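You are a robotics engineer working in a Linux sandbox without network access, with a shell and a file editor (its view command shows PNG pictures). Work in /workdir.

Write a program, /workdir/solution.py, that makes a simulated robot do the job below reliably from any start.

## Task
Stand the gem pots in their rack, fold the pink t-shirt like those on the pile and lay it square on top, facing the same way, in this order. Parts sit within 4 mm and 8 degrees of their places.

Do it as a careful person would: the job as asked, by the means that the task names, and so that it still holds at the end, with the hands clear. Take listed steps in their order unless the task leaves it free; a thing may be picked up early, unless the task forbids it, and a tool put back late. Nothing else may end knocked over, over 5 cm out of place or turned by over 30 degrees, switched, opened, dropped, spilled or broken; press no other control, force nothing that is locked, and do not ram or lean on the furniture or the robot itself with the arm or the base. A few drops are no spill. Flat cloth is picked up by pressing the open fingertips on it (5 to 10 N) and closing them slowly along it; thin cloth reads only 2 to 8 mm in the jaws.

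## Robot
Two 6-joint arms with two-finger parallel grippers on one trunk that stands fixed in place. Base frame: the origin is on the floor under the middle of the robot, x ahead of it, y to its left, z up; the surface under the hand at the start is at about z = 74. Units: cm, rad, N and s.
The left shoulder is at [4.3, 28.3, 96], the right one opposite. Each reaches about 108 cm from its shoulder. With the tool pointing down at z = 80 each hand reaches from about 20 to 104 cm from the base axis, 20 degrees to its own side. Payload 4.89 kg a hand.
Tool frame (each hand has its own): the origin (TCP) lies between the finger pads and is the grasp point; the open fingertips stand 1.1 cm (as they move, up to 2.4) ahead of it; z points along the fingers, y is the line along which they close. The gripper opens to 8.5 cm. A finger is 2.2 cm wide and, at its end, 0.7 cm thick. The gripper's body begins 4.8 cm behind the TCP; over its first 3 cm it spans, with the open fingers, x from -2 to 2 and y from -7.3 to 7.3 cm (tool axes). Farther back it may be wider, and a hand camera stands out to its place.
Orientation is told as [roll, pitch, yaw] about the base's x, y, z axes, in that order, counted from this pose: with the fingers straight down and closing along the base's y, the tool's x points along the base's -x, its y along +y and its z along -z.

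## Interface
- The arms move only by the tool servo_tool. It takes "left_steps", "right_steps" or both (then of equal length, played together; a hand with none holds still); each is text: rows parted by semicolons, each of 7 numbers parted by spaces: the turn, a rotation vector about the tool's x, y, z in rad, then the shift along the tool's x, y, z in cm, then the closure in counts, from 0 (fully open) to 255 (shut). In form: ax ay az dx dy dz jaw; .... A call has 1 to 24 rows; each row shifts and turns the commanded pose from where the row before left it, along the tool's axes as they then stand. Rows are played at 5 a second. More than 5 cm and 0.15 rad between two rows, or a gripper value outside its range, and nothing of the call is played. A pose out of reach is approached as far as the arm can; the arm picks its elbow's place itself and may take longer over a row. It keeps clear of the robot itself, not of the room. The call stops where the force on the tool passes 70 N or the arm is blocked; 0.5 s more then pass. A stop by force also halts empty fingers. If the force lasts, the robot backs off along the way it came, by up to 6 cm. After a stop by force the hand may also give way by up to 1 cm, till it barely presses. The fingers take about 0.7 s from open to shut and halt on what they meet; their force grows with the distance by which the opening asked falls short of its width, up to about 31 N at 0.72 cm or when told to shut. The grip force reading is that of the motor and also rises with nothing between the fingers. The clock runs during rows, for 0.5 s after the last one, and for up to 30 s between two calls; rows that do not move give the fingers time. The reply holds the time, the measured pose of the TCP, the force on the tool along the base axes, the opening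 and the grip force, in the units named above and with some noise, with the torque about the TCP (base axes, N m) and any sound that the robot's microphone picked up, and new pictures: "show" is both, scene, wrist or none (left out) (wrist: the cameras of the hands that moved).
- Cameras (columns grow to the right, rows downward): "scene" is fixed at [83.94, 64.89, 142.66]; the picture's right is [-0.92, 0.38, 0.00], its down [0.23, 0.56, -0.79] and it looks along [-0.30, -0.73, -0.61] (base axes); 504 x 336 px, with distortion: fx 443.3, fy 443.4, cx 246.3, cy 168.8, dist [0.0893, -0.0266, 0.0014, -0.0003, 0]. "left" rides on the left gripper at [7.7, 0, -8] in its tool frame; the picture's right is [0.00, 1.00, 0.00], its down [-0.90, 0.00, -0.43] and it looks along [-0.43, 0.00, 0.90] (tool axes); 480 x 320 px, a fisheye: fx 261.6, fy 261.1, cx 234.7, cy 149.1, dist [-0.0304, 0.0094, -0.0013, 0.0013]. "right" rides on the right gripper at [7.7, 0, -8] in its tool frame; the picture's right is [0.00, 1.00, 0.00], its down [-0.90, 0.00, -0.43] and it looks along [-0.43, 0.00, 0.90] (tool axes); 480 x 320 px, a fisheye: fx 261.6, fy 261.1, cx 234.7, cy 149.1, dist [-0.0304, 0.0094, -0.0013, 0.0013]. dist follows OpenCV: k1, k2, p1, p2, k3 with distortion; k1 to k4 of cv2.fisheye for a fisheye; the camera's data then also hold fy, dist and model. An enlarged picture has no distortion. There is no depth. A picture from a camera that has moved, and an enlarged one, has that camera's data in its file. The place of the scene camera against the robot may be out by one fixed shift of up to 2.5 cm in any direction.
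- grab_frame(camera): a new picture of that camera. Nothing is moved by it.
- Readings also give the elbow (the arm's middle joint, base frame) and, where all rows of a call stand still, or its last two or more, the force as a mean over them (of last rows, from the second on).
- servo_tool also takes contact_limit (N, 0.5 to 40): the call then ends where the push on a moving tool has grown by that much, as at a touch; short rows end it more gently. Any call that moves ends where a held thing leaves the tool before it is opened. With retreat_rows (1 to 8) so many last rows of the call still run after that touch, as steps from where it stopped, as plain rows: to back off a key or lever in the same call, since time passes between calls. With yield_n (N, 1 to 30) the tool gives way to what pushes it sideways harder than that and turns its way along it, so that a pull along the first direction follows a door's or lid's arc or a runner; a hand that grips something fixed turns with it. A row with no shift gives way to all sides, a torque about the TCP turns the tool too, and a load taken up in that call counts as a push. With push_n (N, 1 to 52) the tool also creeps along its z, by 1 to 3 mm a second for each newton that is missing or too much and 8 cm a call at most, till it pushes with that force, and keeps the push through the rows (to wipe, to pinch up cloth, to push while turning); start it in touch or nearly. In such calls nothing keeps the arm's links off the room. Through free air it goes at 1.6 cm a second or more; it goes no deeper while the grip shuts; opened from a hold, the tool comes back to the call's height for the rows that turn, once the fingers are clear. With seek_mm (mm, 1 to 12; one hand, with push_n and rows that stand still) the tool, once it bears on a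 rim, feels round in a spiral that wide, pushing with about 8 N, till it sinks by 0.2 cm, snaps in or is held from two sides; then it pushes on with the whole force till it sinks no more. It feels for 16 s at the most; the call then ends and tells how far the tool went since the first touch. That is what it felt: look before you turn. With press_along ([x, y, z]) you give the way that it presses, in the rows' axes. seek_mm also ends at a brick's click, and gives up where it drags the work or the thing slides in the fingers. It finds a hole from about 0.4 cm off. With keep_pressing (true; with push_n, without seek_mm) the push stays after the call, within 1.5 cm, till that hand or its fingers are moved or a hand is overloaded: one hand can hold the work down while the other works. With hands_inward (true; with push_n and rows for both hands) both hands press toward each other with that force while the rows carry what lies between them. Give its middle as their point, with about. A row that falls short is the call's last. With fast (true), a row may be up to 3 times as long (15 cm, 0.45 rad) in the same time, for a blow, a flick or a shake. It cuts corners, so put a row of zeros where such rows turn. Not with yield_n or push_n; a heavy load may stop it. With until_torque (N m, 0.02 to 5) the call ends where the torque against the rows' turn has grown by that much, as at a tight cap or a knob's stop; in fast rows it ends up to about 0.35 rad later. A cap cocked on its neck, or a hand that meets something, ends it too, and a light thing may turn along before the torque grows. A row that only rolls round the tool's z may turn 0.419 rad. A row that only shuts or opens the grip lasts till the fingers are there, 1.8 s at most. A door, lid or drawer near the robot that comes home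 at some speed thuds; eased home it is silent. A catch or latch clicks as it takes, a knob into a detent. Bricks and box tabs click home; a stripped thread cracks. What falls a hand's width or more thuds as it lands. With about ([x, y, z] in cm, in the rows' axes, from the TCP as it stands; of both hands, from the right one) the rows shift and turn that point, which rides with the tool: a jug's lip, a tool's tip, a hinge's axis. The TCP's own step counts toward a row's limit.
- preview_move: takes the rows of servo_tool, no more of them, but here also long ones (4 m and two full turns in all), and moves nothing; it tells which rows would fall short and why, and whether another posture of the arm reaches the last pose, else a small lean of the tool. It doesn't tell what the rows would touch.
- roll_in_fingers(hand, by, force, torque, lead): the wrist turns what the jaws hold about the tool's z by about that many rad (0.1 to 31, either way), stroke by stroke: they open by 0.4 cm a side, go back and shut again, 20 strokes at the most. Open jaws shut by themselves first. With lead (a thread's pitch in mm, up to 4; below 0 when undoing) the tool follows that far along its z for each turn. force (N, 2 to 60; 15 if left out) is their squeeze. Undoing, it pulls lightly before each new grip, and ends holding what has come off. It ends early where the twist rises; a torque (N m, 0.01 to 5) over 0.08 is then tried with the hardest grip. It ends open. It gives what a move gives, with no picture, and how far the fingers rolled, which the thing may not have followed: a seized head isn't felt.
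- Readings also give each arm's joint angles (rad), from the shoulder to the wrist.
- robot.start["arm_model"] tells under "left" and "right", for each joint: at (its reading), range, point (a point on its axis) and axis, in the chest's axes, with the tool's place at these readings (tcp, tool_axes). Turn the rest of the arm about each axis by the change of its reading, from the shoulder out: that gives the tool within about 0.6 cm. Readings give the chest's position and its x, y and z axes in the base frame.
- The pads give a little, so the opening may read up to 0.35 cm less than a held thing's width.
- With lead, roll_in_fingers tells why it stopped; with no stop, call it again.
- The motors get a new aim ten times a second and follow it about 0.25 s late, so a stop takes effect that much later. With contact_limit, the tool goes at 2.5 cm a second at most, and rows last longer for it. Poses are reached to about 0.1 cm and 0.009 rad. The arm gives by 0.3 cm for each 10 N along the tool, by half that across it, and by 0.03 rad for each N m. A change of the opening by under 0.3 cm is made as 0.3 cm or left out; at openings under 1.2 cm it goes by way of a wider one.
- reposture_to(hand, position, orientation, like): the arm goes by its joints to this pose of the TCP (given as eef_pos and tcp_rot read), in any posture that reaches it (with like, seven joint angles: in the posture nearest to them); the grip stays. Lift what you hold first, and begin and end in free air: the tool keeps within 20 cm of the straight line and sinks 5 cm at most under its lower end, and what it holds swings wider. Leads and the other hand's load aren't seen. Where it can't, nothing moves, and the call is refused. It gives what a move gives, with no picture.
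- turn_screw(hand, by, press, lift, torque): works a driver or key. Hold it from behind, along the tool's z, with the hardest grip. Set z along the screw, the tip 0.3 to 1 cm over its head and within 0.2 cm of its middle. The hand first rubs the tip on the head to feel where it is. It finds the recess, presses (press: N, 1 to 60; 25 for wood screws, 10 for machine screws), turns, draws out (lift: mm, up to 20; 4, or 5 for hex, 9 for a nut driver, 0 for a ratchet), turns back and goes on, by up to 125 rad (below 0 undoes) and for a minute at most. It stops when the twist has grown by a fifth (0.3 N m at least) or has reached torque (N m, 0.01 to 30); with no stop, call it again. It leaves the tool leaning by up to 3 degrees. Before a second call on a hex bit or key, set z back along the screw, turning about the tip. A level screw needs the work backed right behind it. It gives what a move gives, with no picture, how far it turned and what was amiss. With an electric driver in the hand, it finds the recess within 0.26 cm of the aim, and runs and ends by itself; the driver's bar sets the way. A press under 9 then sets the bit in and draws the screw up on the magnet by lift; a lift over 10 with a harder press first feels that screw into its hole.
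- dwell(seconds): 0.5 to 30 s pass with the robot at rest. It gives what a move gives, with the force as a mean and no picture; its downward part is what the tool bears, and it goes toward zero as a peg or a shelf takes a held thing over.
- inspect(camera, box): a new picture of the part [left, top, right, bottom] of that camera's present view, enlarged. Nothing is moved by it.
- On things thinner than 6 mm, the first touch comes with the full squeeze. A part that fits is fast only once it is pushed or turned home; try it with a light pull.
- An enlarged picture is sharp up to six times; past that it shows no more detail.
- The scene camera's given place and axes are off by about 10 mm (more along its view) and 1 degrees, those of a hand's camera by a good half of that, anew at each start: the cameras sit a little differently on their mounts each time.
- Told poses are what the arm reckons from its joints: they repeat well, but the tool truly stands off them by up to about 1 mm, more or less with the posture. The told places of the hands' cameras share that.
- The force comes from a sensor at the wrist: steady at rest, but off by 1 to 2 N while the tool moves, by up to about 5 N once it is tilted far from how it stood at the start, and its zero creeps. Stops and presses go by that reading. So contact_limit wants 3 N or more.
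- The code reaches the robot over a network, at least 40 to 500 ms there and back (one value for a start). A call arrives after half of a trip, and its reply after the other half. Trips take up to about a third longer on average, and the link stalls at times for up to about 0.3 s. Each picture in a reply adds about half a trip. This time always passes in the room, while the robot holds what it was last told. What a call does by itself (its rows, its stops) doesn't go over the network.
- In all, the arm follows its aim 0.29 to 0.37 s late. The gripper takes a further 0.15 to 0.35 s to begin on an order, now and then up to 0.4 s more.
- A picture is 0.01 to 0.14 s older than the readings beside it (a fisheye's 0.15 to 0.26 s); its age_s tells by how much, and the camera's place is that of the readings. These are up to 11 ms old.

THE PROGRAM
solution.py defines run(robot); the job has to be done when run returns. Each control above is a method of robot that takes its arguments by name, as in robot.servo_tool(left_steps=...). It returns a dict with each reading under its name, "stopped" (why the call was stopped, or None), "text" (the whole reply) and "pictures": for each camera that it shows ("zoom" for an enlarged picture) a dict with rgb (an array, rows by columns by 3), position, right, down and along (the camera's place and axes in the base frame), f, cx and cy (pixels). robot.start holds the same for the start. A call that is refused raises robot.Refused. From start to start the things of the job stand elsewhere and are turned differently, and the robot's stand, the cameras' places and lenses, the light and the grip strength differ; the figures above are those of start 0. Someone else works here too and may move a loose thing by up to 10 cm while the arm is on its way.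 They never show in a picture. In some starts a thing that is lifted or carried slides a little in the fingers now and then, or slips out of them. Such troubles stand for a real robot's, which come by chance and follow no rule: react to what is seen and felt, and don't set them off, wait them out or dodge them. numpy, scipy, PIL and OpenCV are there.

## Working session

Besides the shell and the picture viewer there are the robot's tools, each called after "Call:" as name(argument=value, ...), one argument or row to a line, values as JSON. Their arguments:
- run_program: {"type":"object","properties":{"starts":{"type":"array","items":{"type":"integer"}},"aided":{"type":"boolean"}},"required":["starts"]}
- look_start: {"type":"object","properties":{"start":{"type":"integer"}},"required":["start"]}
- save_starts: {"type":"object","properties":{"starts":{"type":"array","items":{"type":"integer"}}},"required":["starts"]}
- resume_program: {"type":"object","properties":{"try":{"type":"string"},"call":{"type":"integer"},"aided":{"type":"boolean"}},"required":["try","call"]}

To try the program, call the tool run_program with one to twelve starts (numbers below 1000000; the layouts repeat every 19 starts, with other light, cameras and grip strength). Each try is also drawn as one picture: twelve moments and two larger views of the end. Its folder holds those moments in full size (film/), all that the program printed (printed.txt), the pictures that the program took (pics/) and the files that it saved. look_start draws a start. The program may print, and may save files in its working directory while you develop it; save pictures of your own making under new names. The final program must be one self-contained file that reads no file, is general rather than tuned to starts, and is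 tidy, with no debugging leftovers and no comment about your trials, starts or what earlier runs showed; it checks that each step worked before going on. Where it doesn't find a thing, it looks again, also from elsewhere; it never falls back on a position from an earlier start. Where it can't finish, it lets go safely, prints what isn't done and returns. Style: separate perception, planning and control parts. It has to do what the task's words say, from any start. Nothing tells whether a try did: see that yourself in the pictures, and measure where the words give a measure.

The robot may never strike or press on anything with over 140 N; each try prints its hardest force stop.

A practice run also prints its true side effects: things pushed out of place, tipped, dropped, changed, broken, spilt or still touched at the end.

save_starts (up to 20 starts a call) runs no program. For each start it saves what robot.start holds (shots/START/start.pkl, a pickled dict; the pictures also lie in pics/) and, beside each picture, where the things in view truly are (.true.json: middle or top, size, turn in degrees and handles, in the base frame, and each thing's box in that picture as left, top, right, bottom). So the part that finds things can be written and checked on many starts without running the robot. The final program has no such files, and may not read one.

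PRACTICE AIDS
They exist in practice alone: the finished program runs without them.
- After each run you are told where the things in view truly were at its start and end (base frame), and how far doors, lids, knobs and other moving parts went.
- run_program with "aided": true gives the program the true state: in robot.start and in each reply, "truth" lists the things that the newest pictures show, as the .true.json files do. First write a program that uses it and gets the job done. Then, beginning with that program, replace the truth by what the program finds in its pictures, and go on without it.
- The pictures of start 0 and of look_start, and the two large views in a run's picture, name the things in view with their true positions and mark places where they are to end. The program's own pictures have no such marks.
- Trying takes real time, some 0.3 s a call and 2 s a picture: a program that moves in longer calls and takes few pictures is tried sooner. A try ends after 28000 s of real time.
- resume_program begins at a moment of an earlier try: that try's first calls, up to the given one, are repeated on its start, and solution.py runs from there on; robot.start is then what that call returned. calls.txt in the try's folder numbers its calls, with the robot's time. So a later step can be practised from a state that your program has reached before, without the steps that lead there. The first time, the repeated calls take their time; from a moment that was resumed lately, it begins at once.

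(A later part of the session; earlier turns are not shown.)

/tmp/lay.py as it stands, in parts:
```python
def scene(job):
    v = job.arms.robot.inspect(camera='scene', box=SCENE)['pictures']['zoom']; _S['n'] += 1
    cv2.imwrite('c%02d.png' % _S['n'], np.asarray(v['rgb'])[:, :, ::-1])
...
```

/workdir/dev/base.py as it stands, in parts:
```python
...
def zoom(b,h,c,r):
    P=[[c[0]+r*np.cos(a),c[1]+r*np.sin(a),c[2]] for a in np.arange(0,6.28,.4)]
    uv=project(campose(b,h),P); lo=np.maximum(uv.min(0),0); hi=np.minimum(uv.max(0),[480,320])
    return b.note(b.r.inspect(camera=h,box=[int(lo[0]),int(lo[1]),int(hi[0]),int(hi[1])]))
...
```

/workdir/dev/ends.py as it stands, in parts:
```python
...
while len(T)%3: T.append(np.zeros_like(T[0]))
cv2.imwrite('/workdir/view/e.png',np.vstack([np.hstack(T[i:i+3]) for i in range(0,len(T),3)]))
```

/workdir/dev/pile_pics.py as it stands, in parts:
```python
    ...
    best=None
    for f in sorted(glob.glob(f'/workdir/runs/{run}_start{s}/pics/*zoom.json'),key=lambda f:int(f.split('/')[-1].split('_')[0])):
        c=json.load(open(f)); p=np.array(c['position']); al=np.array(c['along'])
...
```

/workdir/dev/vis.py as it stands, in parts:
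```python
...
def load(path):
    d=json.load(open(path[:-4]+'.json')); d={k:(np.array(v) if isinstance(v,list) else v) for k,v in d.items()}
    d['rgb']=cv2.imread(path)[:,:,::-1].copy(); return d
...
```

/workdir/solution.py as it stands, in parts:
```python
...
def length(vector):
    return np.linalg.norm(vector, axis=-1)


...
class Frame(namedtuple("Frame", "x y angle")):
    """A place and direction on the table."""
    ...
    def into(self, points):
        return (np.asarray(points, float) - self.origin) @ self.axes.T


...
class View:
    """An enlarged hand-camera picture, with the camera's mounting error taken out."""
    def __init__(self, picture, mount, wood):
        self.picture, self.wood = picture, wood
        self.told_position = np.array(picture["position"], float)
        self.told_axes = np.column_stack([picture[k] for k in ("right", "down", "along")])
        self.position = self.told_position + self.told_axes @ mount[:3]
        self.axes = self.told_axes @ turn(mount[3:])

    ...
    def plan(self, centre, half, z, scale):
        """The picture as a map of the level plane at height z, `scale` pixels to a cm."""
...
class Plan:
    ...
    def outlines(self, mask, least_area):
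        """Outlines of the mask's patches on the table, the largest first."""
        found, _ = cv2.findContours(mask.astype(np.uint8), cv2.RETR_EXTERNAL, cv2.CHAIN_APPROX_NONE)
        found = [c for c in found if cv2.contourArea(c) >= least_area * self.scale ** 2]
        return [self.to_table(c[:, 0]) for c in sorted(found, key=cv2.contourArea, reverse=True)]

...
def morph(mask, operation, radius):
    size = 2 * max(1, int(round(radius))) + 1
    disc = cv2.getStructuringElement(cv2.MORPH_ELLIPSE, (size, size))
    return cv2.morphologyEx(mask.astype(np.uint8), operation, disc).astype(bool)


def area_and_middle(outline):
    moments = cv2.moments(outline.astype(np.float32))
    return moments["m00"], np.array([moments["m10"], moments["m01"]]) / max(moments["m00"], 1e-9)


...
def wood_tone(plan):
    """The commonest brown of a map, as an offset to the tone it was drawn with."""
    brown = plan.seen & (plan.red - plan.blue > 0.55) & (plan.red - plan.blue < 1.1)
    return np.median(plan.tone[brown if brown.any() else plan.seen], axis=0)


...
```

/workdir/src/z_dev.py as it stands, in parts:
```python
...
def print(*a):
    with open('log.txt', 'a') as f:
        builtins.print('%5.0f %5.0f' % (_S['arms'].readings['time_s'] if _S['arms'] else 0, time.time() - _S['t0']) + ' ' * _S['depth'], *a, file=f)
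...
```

View /workdir/view/p0.png

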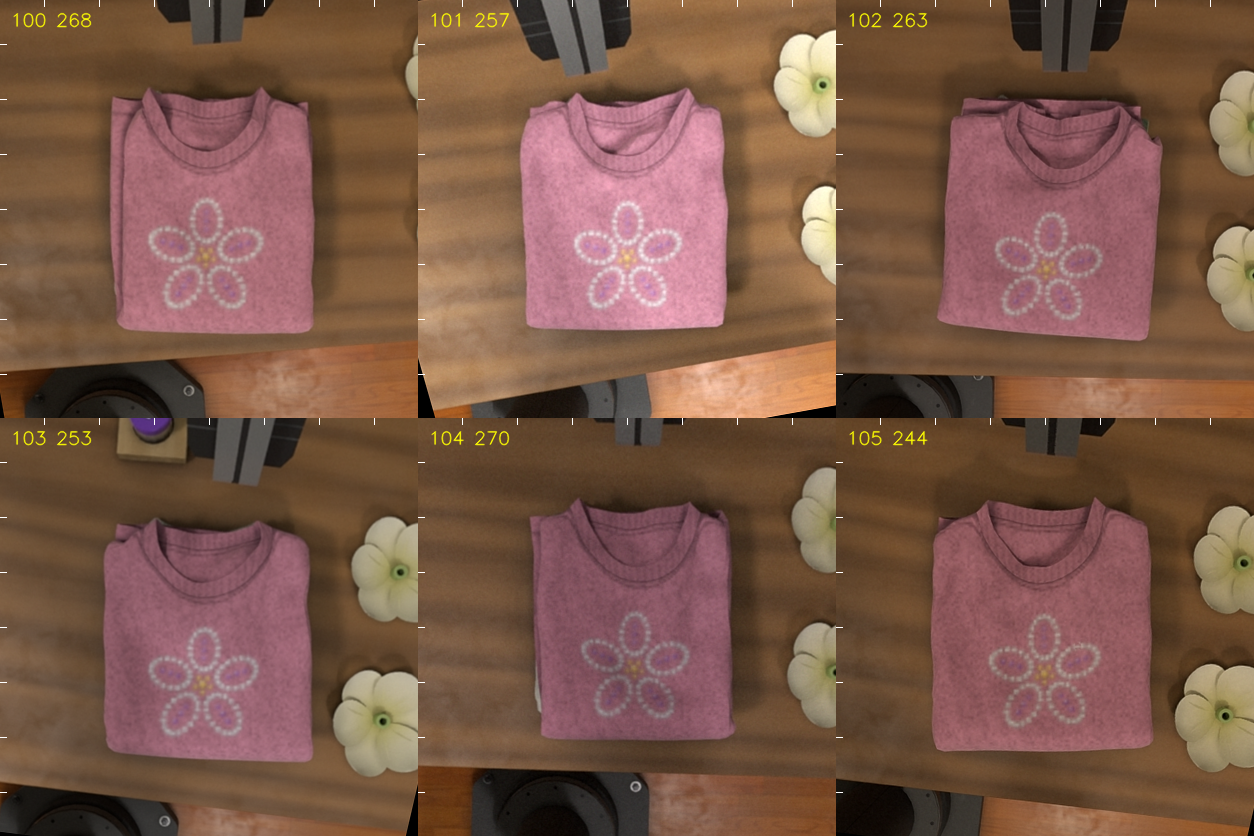

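View /workdir/view/p1.png

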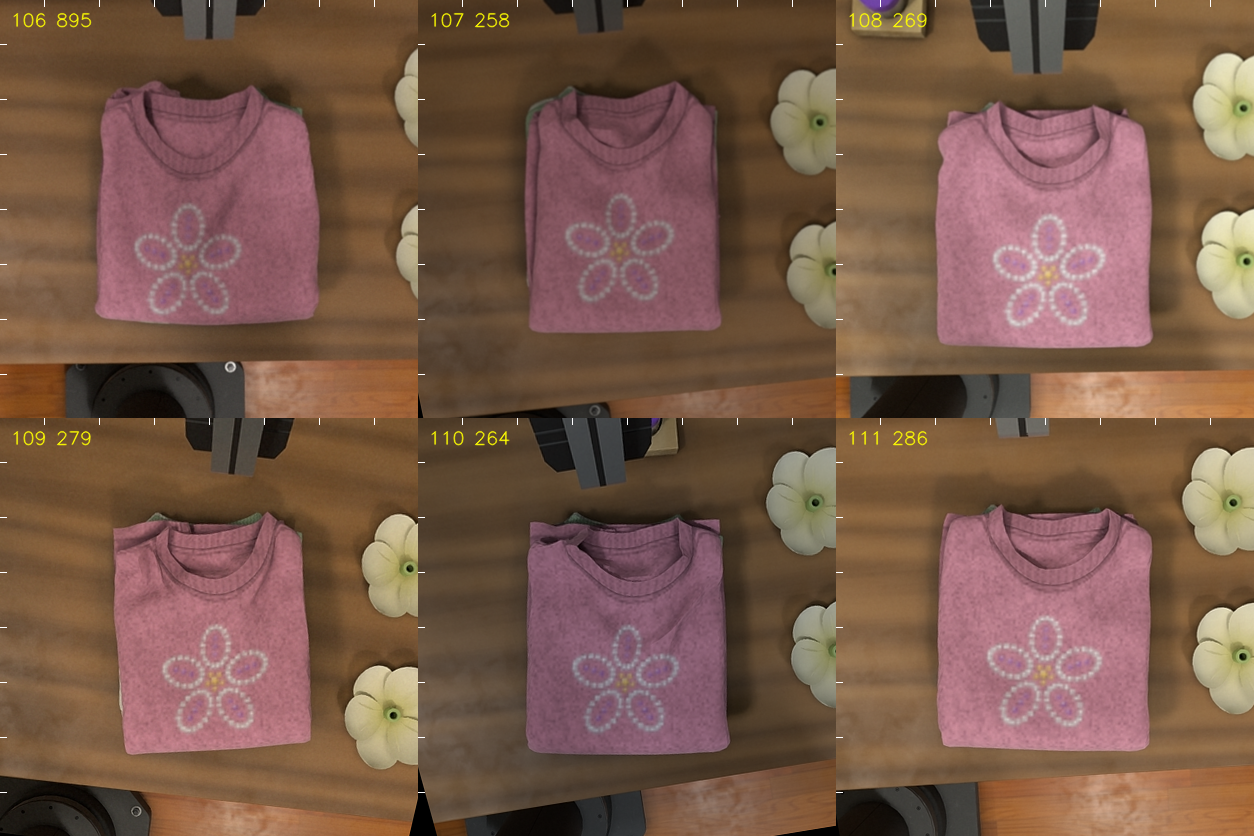

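```bash
cd /workdir; python3 - <<'E'
import json,glob
d=json.load(open(glob.glob('shots/0/pics/*scene.true.json')[0]))
for t in (d if isinstance(d,list) else d.get('things',d)):
    print(t)
E
cat src/a_head.py | sed -n 1,80p
```

```text
{'name': 'pot rack', 'centre': [83.2, -12.9, 74.8], 'size': [20.0, 6.8, 1.7], 'yaw': 13.0, 'tilt': 0, 'foot_top_z': [74.0, 75.7], 'box': [56, 202, 160, 265]}
{'name': 'gem pot', 'centre': [35.7, -8.8, 75.9], 'size': [4.0, 4.0, 3.8], 'yaw': -45.0, 'tilt': 0, 'foot_top_z': [74.0, 77.8], 'box': [304, 172, 322, 194]}
{'name': 'gem pot', 'centre': [53.6, -7.8, 75.9], 'size': [4.0, 4.0, 3.8], 'yaw': -96.0, 'tilt': 0, 'foot_top_z': [74.0, 77.8], 'box': [237, 194, 255, 216]}
{'name': 'gem pot', 'centre': [65.0, -8.9, 75.9], 'size': [4.0, 4.0, 3.8], 'yaw': 172.0, 'tilt': 0, 'foot_top_z': [74.0, 77.8], 'box': [187, 204, 206, 228]}
{'name': 'pink t-shirt', 'centre': [51.3, 19.5, 76.6], 'corners': [[40.8, 24.6, 74.5], [43.4, 13.2, 76.3], [59.8, 9.0, 74.7], [56.2, 29.8, 74.8]], 'top_z': 81.3, 'own_corners': [[52.9, 18.6, 74.1], [50.4, 24.8, 74.1], [48.8, 28.7, 74.5], [56.7, 11.3, 74.1]], 'lies_open': 0.24, 'neck': [52.9, 30.9, 74.1], 'box': [250, 245, 381, 340]}
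{'name': 'folded green t-shirt', 'centre': [45.5, -32.7, 77.1], 'size': [18.9, 22.9, 2.1], 'yaw': -86.0, 'tilt': 0, 'foot_top_z': [76.1, 78.2], 'box': [194, 120, 280, 166]}
{'name': 'folded white t-shirt', 'centre': [46.7, -32.1, 75.0], 'size': [18.9, 22.9, 2.1], 'yaw': -89.0, 'tilt': 0, 'foot_top_z': [73.8, 76.2], 'box': [193, 142, 284, 174]}
{'name': 'wide petal ring', 'centre': [55.8, -51.7, 75.1], 'size': [10.9, 10.3, 2.3], 'yaw': -90.0, 'tilt': 0, 'foot_top_z': [74.0, 76.3], 'box': [164, 109, 200, 128]}
{'name': 'wide petal ring', 'centre': [40.8, -51.7, 75.1], 'size': [10.9, 10.3, 2.3], 'yaw': -80.0, 'tilt': 0, 'foot_top_z': [74.0, 76.3], 'box': [212, 100, 227, 118]}
"""Stand the gem pots in their rack, then spread, fold and stack the pink t-shirt.

Parts of this file: geometry, perception (pictures to places), planning (places to
poses), control (poses to robot calls) and the job itself. Units: cm, rad, N.
"""
import re
from collections import namedtuple
from itertools import product

import cv2
import numpy as np
from scipy.optimize import least_squares
from scipy.spatial import cKDTree
from scipy.spatial.transform import Rotation

HANDS = ("left", "right")
OTHER = {"left": "right", "right": "left"}
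SIDE = {"left": 1.0, "right": -1.0}
UP = np.array([0.0, 0.0, 1.0])

# The robot.
FINGERS_DOWN = np.diag([-1.0, 1.0, -1.0])
FULL_OPENING = 8.5
TIP = 2.4                       # from the TCP to the fingertips, jaws nearly shut
HALF_FINGER, FINGER_END = 1.1, 0.7
CAMERA_AT = np.array([7.7, 0.0, -8.0])
CAMERA_TILT = 0.444
ARM_BASE = {"left": np.array([6.0, 42.0, 96.0]), "right": np.array([6.0, -42.0, 96.0])}
ARM_OFFSET, WRIST_LINK, HAND_LENGTH, ARM_LENGTH = 13.4, 10.0, 24.2, 80.0
NOMINAL_TABLE = 74.0

# The things of the job.
LID_RADIUS, LID_THICKNESS, LID_MIDDLE, POT_MIDDLE = 2.0, 0.92, 3.33, 1.9
RACK_HALF, RACK_HEIGHT = np.array([10.0, 3.4]), 1.7
WELLS, WELL_RADIUS, WELL_FLOOR = (-6.8, 0.0, 6.8), 2.02, 0.6
PILE_HEIGHT = 3.8

# The flat shirt: u runs from the collar to the hem, v across.
SHIRT_LENGTH, HALF_BODY, SHIRT_AREA, PRINT_SIZE = 42.3, 15.5, 1440.0, 9.0
SLEEVE_TIP, CUFF_END, ARMPIT = (10.3, 23.7), (18.8, 19.3), (18.3, 15.9)
HALF_OUTLINE = [(1.0, 0.0), (0.0, 4.5), (1.3, 5.8), (4.3, 12.8), SLEEVE_TIP, CUFF_END,
                ARMPIT, (SHIRT_LENGTH, HALF_BODY)]
SHIRT_OUTLINE = np.array(HALF_OUTLINE + [(u, -v) for u, v in HALF_OUTLINE[:0:-1]])


class Trouble(Exception):
    """A step did not work; the text says how."""


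MISHAPS = (Trouble, ValueError, IndexError, TypeError)      # the last three: an outline too odd to measure


# --------------------------------------------------------------------------- geometry

def heading(angle):
    return np.array([np.cos(angle), np.sin(angle)])


def bearing(vector):
    return float(np.arctan2(vector[1], vector[0]))


def wrap(angle):
    return (angle + np.pi) % (2 * np.pi) - np.pi


def length(vector):
    return np.linalg.norm(vector, axis=-1)


def unit(vector):
    return np.asarray(vector, float) / max(length(vector), 1e-9)


def at_height(xy, z):
    xy = np.asarray(xy, float)[..., :2]
    return np.concatenate([xy, np.full(xy.shape[:-1] + (1,), z)], axis=-1)


def turn(rotation_vector):
```

View /workdir/runs/043_start106/film.png

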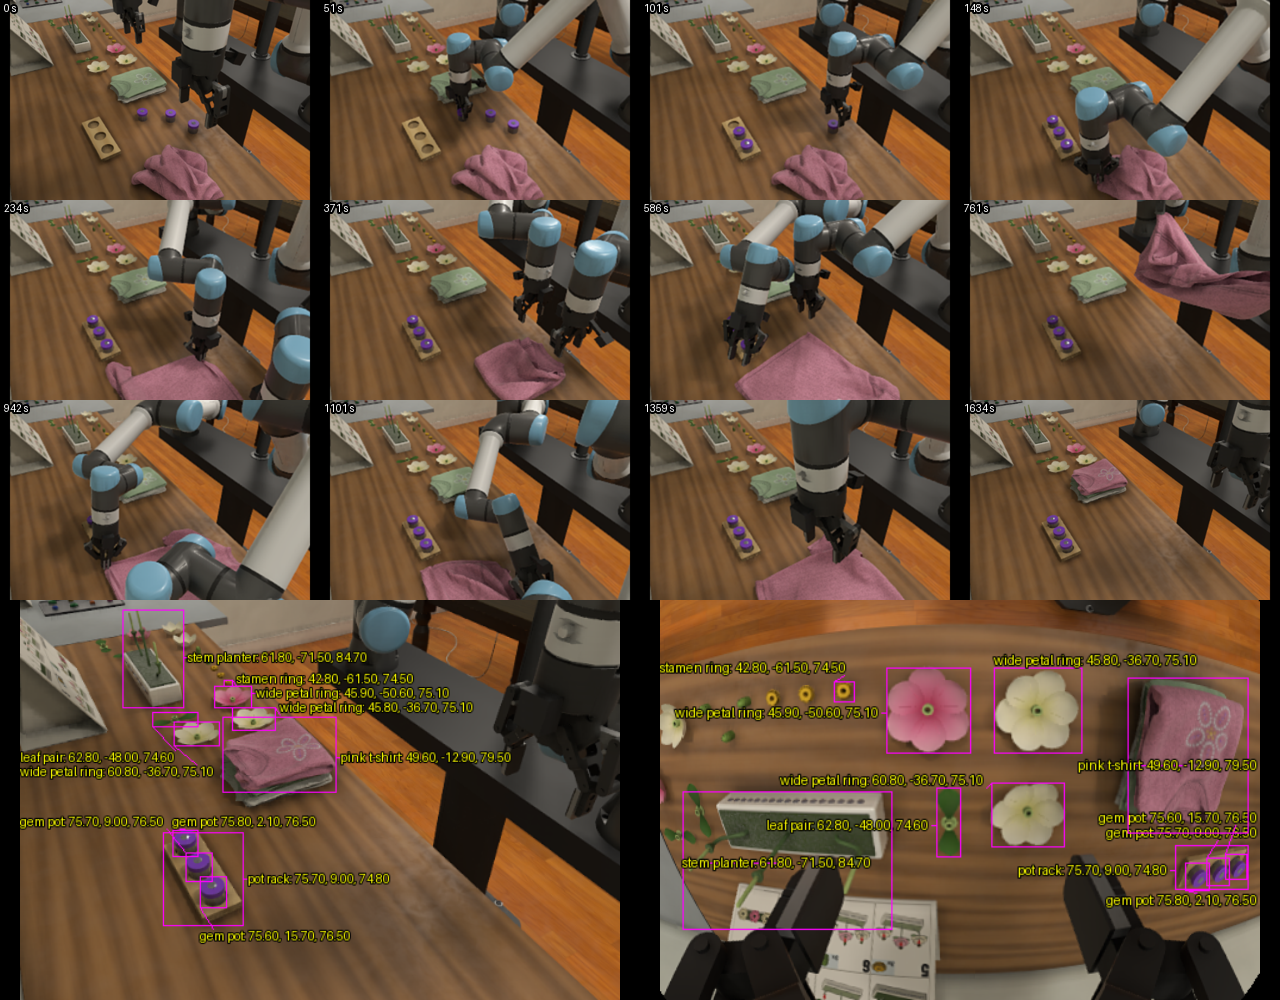

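```bash
cd /workdir; cat > dev/seq.py <<'E'
# usage: seq.py RUNDIR first last [cols]  -> contact sheet of the zoom pictures
import sys,glob,cv2,numpy as np
d,a,b=sys.argv[1],int(sys.argv[2]),int(sys.argv[3]); cols=int(sys.argv[4]) if len(sys.argv)>4 else 4
fs=sorted(glob.glob(f'/workdir/runs/{d}/pics/*zoom.png'),key=lambda f:int(f.split('/')[-1].split('_')[0]))
T=[]; W=1280//cols; H=W*2//3
for f in fs:
    n=int(f.split('/')[-1].split('_')[0])
    if a<=n<=b:
        im=cv2.resize(cv2.imread(f),(W,H),interpolation=cv2.INTER_AREA)
        cv2.putText(im,str(n),(3,16),0,0.6,(0,255,255),1,cv2.LINE_AA); T.append(im)
while len(T)%cols: T.append(np.zeros_like(T[0]))
cv2.imwrite('/workdir/view/s.png',np.vstack([np.hstack(T[i:i+cols]) for i in range(0,len(T),cols)]))
print(len(T))
E
python3 dev/seq.py 043_start106 90 900 6
```

```text
48
```

View /workdir/view/s.png

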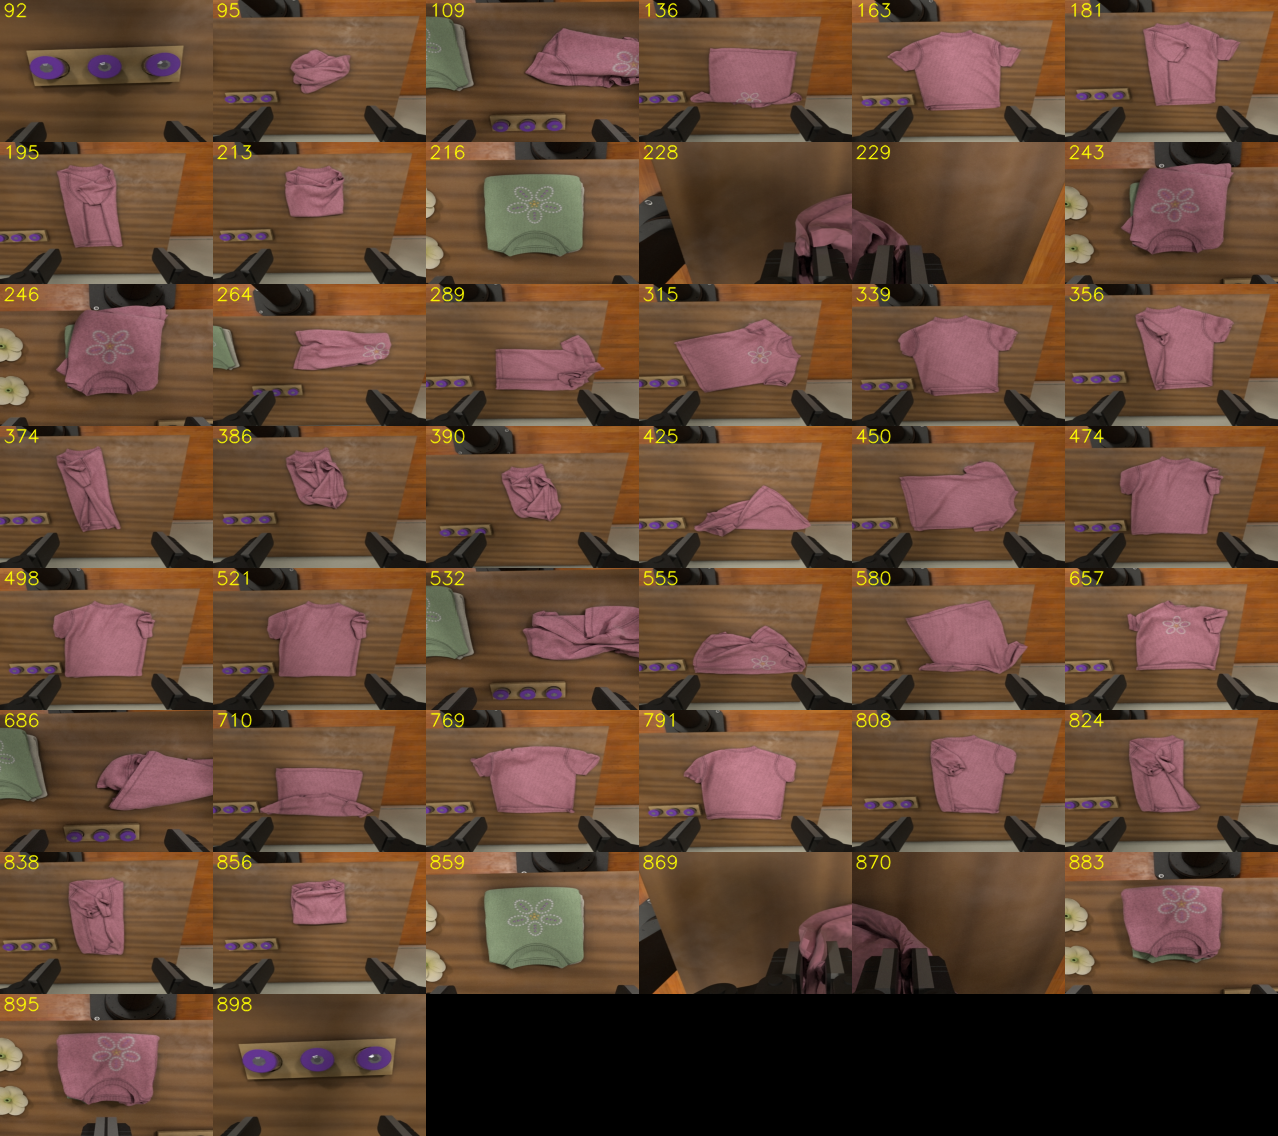

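```bash
cd /workdir; cat > dev/judge.py <<'E'
# usage: judge.py RUN start:x,y,deg ...  measures the last on-pile picture against the last picture of the bare pile
import sys,glob,json,cv2,numpy as np
exec(open('/workdir/solution.py').read())
from PIL import Image
run=sys.argv[1]
for a in sys.argv[2:]:
    s,rest=a.split(':'); gx,gy,gd=map(float,rest.split(','))
    fr=Frame(gx,gy,np.radians(gd+90)); res={}
    for f in sorted(glob.glob(f'/workdir/runs/{run}_start{s}/pics/*zoom.json'),key=lambda f:int(f.split('/')[-1].split('_')[0])):
        c=json.load(open(f)); p=np.array(c['position'])
        if np.hypot(*(p[:2]-[gx,gy]))>22 or p[2]<110: continue
        c['rgb']=np.array(Image.open(f.replace('.json','.png')).convert('RGB'))
        v=View(c,np.zeros(6),np.zeros(3)); v=View(c,np.zeros(6),wood_tone(v.plan((gx,gy),22,74,3)))
        for name,z in (('green',77.6),('pink',79.2)):
            pl=v.plan((gx,gy),22,z,8); m=morph(getattr(pl,name)(),cv2.MORPH_CLOSE,4)
            o=pl.outlines(m,300)
            if o and length(area_and_middle(o[0])[1]-(gx,gy))<4:
                l=fr.into(o[0]); res[name]=(l.min(0),l.max(0),area_and_middle(o[0])[0])
    g,p=res['green'],res['pink']
    print(s,'green',np.round(g[1]-g[0],1),'pink',np.round(p[1]-p[0],1),'edges past green: crease %.1f collar %.1f right %.1f left %.1f'%(g[0][0]-p[0][0],p[1][0]-g[1][0],g[0][1]-p[0][1],p[1][1]-g[1][1]),'fill %.2f (green %.2f)'%(p[2]/np.prod(p[1]-p[0]),g[2]/np.prod(g[1]-g[0])))
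E
python3 dev/judge.py 043 100:54.5,-26.7,-94 101:41.5,-24.6,-100 102:51.8,-36.2,-90 103:57.2,-23.2,-83 104:50.5,-15.8,-89 105:47.4,-32.7,-83 106:50.6,-13.2,-90 107:59.7,-31.1,-96 108:40,-26.8,-91 109:57.7,-32.1,-83 110:41.3,-26.1,-99 111:45,-42.5,-94
cat > dev/pots.py <<'E'
import numpy as np,sys
for line in sys.stdin:
    v=line.split()
    if not v: continue
    x,y,a=map(float,v[1:4]); P=np.array(v[4:],float).reshape(3,2)
    W=np.array([x,y])+np.outer([-6.8,0,6.8],[np.cos(np.radians(a)),np.sin(np.radians(a))])
    print(v[0],np.round([np.linalg.norm(P-w,axis=1).min() for w in W],2))
E
python3 dev/pots.py <<'E'
100 86.4 -13.0 -61 89.7 -19.0 86.4 -13.1 83.1 -7.1
101 77.4 -12.3 31 71.6 -15.9 77.5 -12.3 83.2 -8.8
102 88.4 -16.6 -37 88.4 -16.7 83.0 -12.6 93.7 -20.7
103 84.1 -14.9 3 90.9 -14.5 84.1 -14.8 77.3 -15.2
104 80.8 -5.1 94 81.2 -11.9 80.3 1.8 80.8 -5.0
105 78.3 -27.4 -59 81.8 -33.3 74.9 -21.6 78.4 -27.4
106 75.7 9.0 92 75.8 2.1 75.7 9.0 75.6 15.7
107 91.8 -13.0 -128 96.1 -7.6 91.8 -12.9 87.6 -18.3
108 68.8 -12.3 177 68.8 -12.3 61.8 -11.8 75.6 -12.6
109 81.9 -6.4 -73 80.1 0.1 82.0 -6.4 84.0 -12.9
110 68.4 -31.2 -5 68.4 -31.1 75.2 -31.8 61.6 -30.5
111 76.1 -20.9 107 76.0 -20.9 73.9 -14.4 77.9 -27.4
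E
python3 - <<'E'
import cv2,glob,numpy as np
T=[]
for s in range(100,112):
    f=sorted(glob.glob(f'/workdir/runs/043_start{s}/film/11_*.png'))[0]
    im=cv2.imread(f); h,w=im.shape[:2]
    hsv=im.astype(float); m=((hsv[...,2]>hsv[...,1]*1.25)&(hsv[...,0]>hsv[...,1]*1.03)&(hsv[...,2]>hsv[...,0]*1.15)).astype(np.uint8)
    n,l,st,c=cv2.connectedComponentsWithStats(m); k=1+st[1:,4].argmax(); cx,cy=c[k]
    r=w/8; M=np.array([[r*2/320,0,cx-r],[0,r*2/320,cy-r*0.7]])
    o=cv2.warpAffine(im,M,(320,240),flags=cv2.INTER_CUBIC|cv2.WARP_INVERSE_MAP)
    cv2.putText(o,str(s),(3,16),0,0.6,(0,255,255),1,cv2.LINE_AA); T.append(o)
print(im.shape)
cv2.imwrite('/workdir/view/e.png',np.vstack([np.hstack(T[i:i+4]) for i in range(0,12,4)]))
E
```

```text
100 green [22.1 18.3] pink [22.4 18.7] edges past green: crease 0.1 collar 0.3 right 0.3 left 0.1 fill 0.92 (green 0.91)
101 green [21.3 17.6] pink [22. 19.] edges past green: crease -0.2 collar 0.8 right 0.7 left 0.6 fill 0.90 (green 0.91)
102 green [21.5 17.6] pink [22.  20.4] edges past green: crease 0.8 collar -0.2 right 1.1 left 1.6 fill 0.89 (green 0.92)
103 green [21.7 17.8] pink [22.  19.1] edges past green: crease 0.6 collar -0.3 right 0.6 left 0.7 fill 0.92 (green 0.91)
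104 green [21.6 17.7] pink [22.  18.6] edges past green: crease 0.3 collar 0.1 right 0.6 left 0.2 fill 0.91 (green 0.91)
105 green [22.3 18.5] pink [22.9 20.2] edges past green: crease 0.2 collar 0.5 right 1.1 left 0.7 fill 0.92 (green 0.91)
106 green [22.  18.1] pink [22.1 20.4] edges past green: crease -0.2 collar 0.4 right 1.2 left 1.0 fill 0.89 (green 0.92)
107 green [21.6 17.9] pink [22.9 18. ] edges past green: crease 0.9 collar 0.4 right 0.2 left -0.1 fill 0.90 (green 0.91)
108 green [22.1 18.1] pink [22.4 19.7] edges past green: crease 0.3 collar 0.0 right 0.8 left 0.7 fill 0.93 (green 0.92)
109 green [21.3 17.6] pink [21.9 18. ] edges past green: crease 0.9 collar -0.2 right 0.5 left -0.1 fill 0.89 (green 0.90)
110 green [21.7 17.9] pink [21.5 18.6] edges past green: crease 0.4 collar -0.6 right 0.4 left 0.4 fill 0.94 (green 0.91)
111 green [22.3 18.3] pink [22.3 19.5] edges past green: crease 0.2 collar -0.2 right 0.6 left 0.6 fill 0.93 (green 0.91)
100 [0.05 0.1  0.05]
101 [0.1  0.1  0.03]
102 [0.1  0.1  0.13]
103 [0.06 0.1  0.05]
104 [0.08 0.1  0.12]
105 [0.11 0.1  0.07]
106 [0.17 0.   0.17]
107 [0.12 0.1  0.06]
108 [0.06 0.   0.25]
109 [0.19 0.1  0.11]
110 [0.11 0.1  0.03]
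111 [0.19 0.1  0.21]
(400, 640, 3)
```

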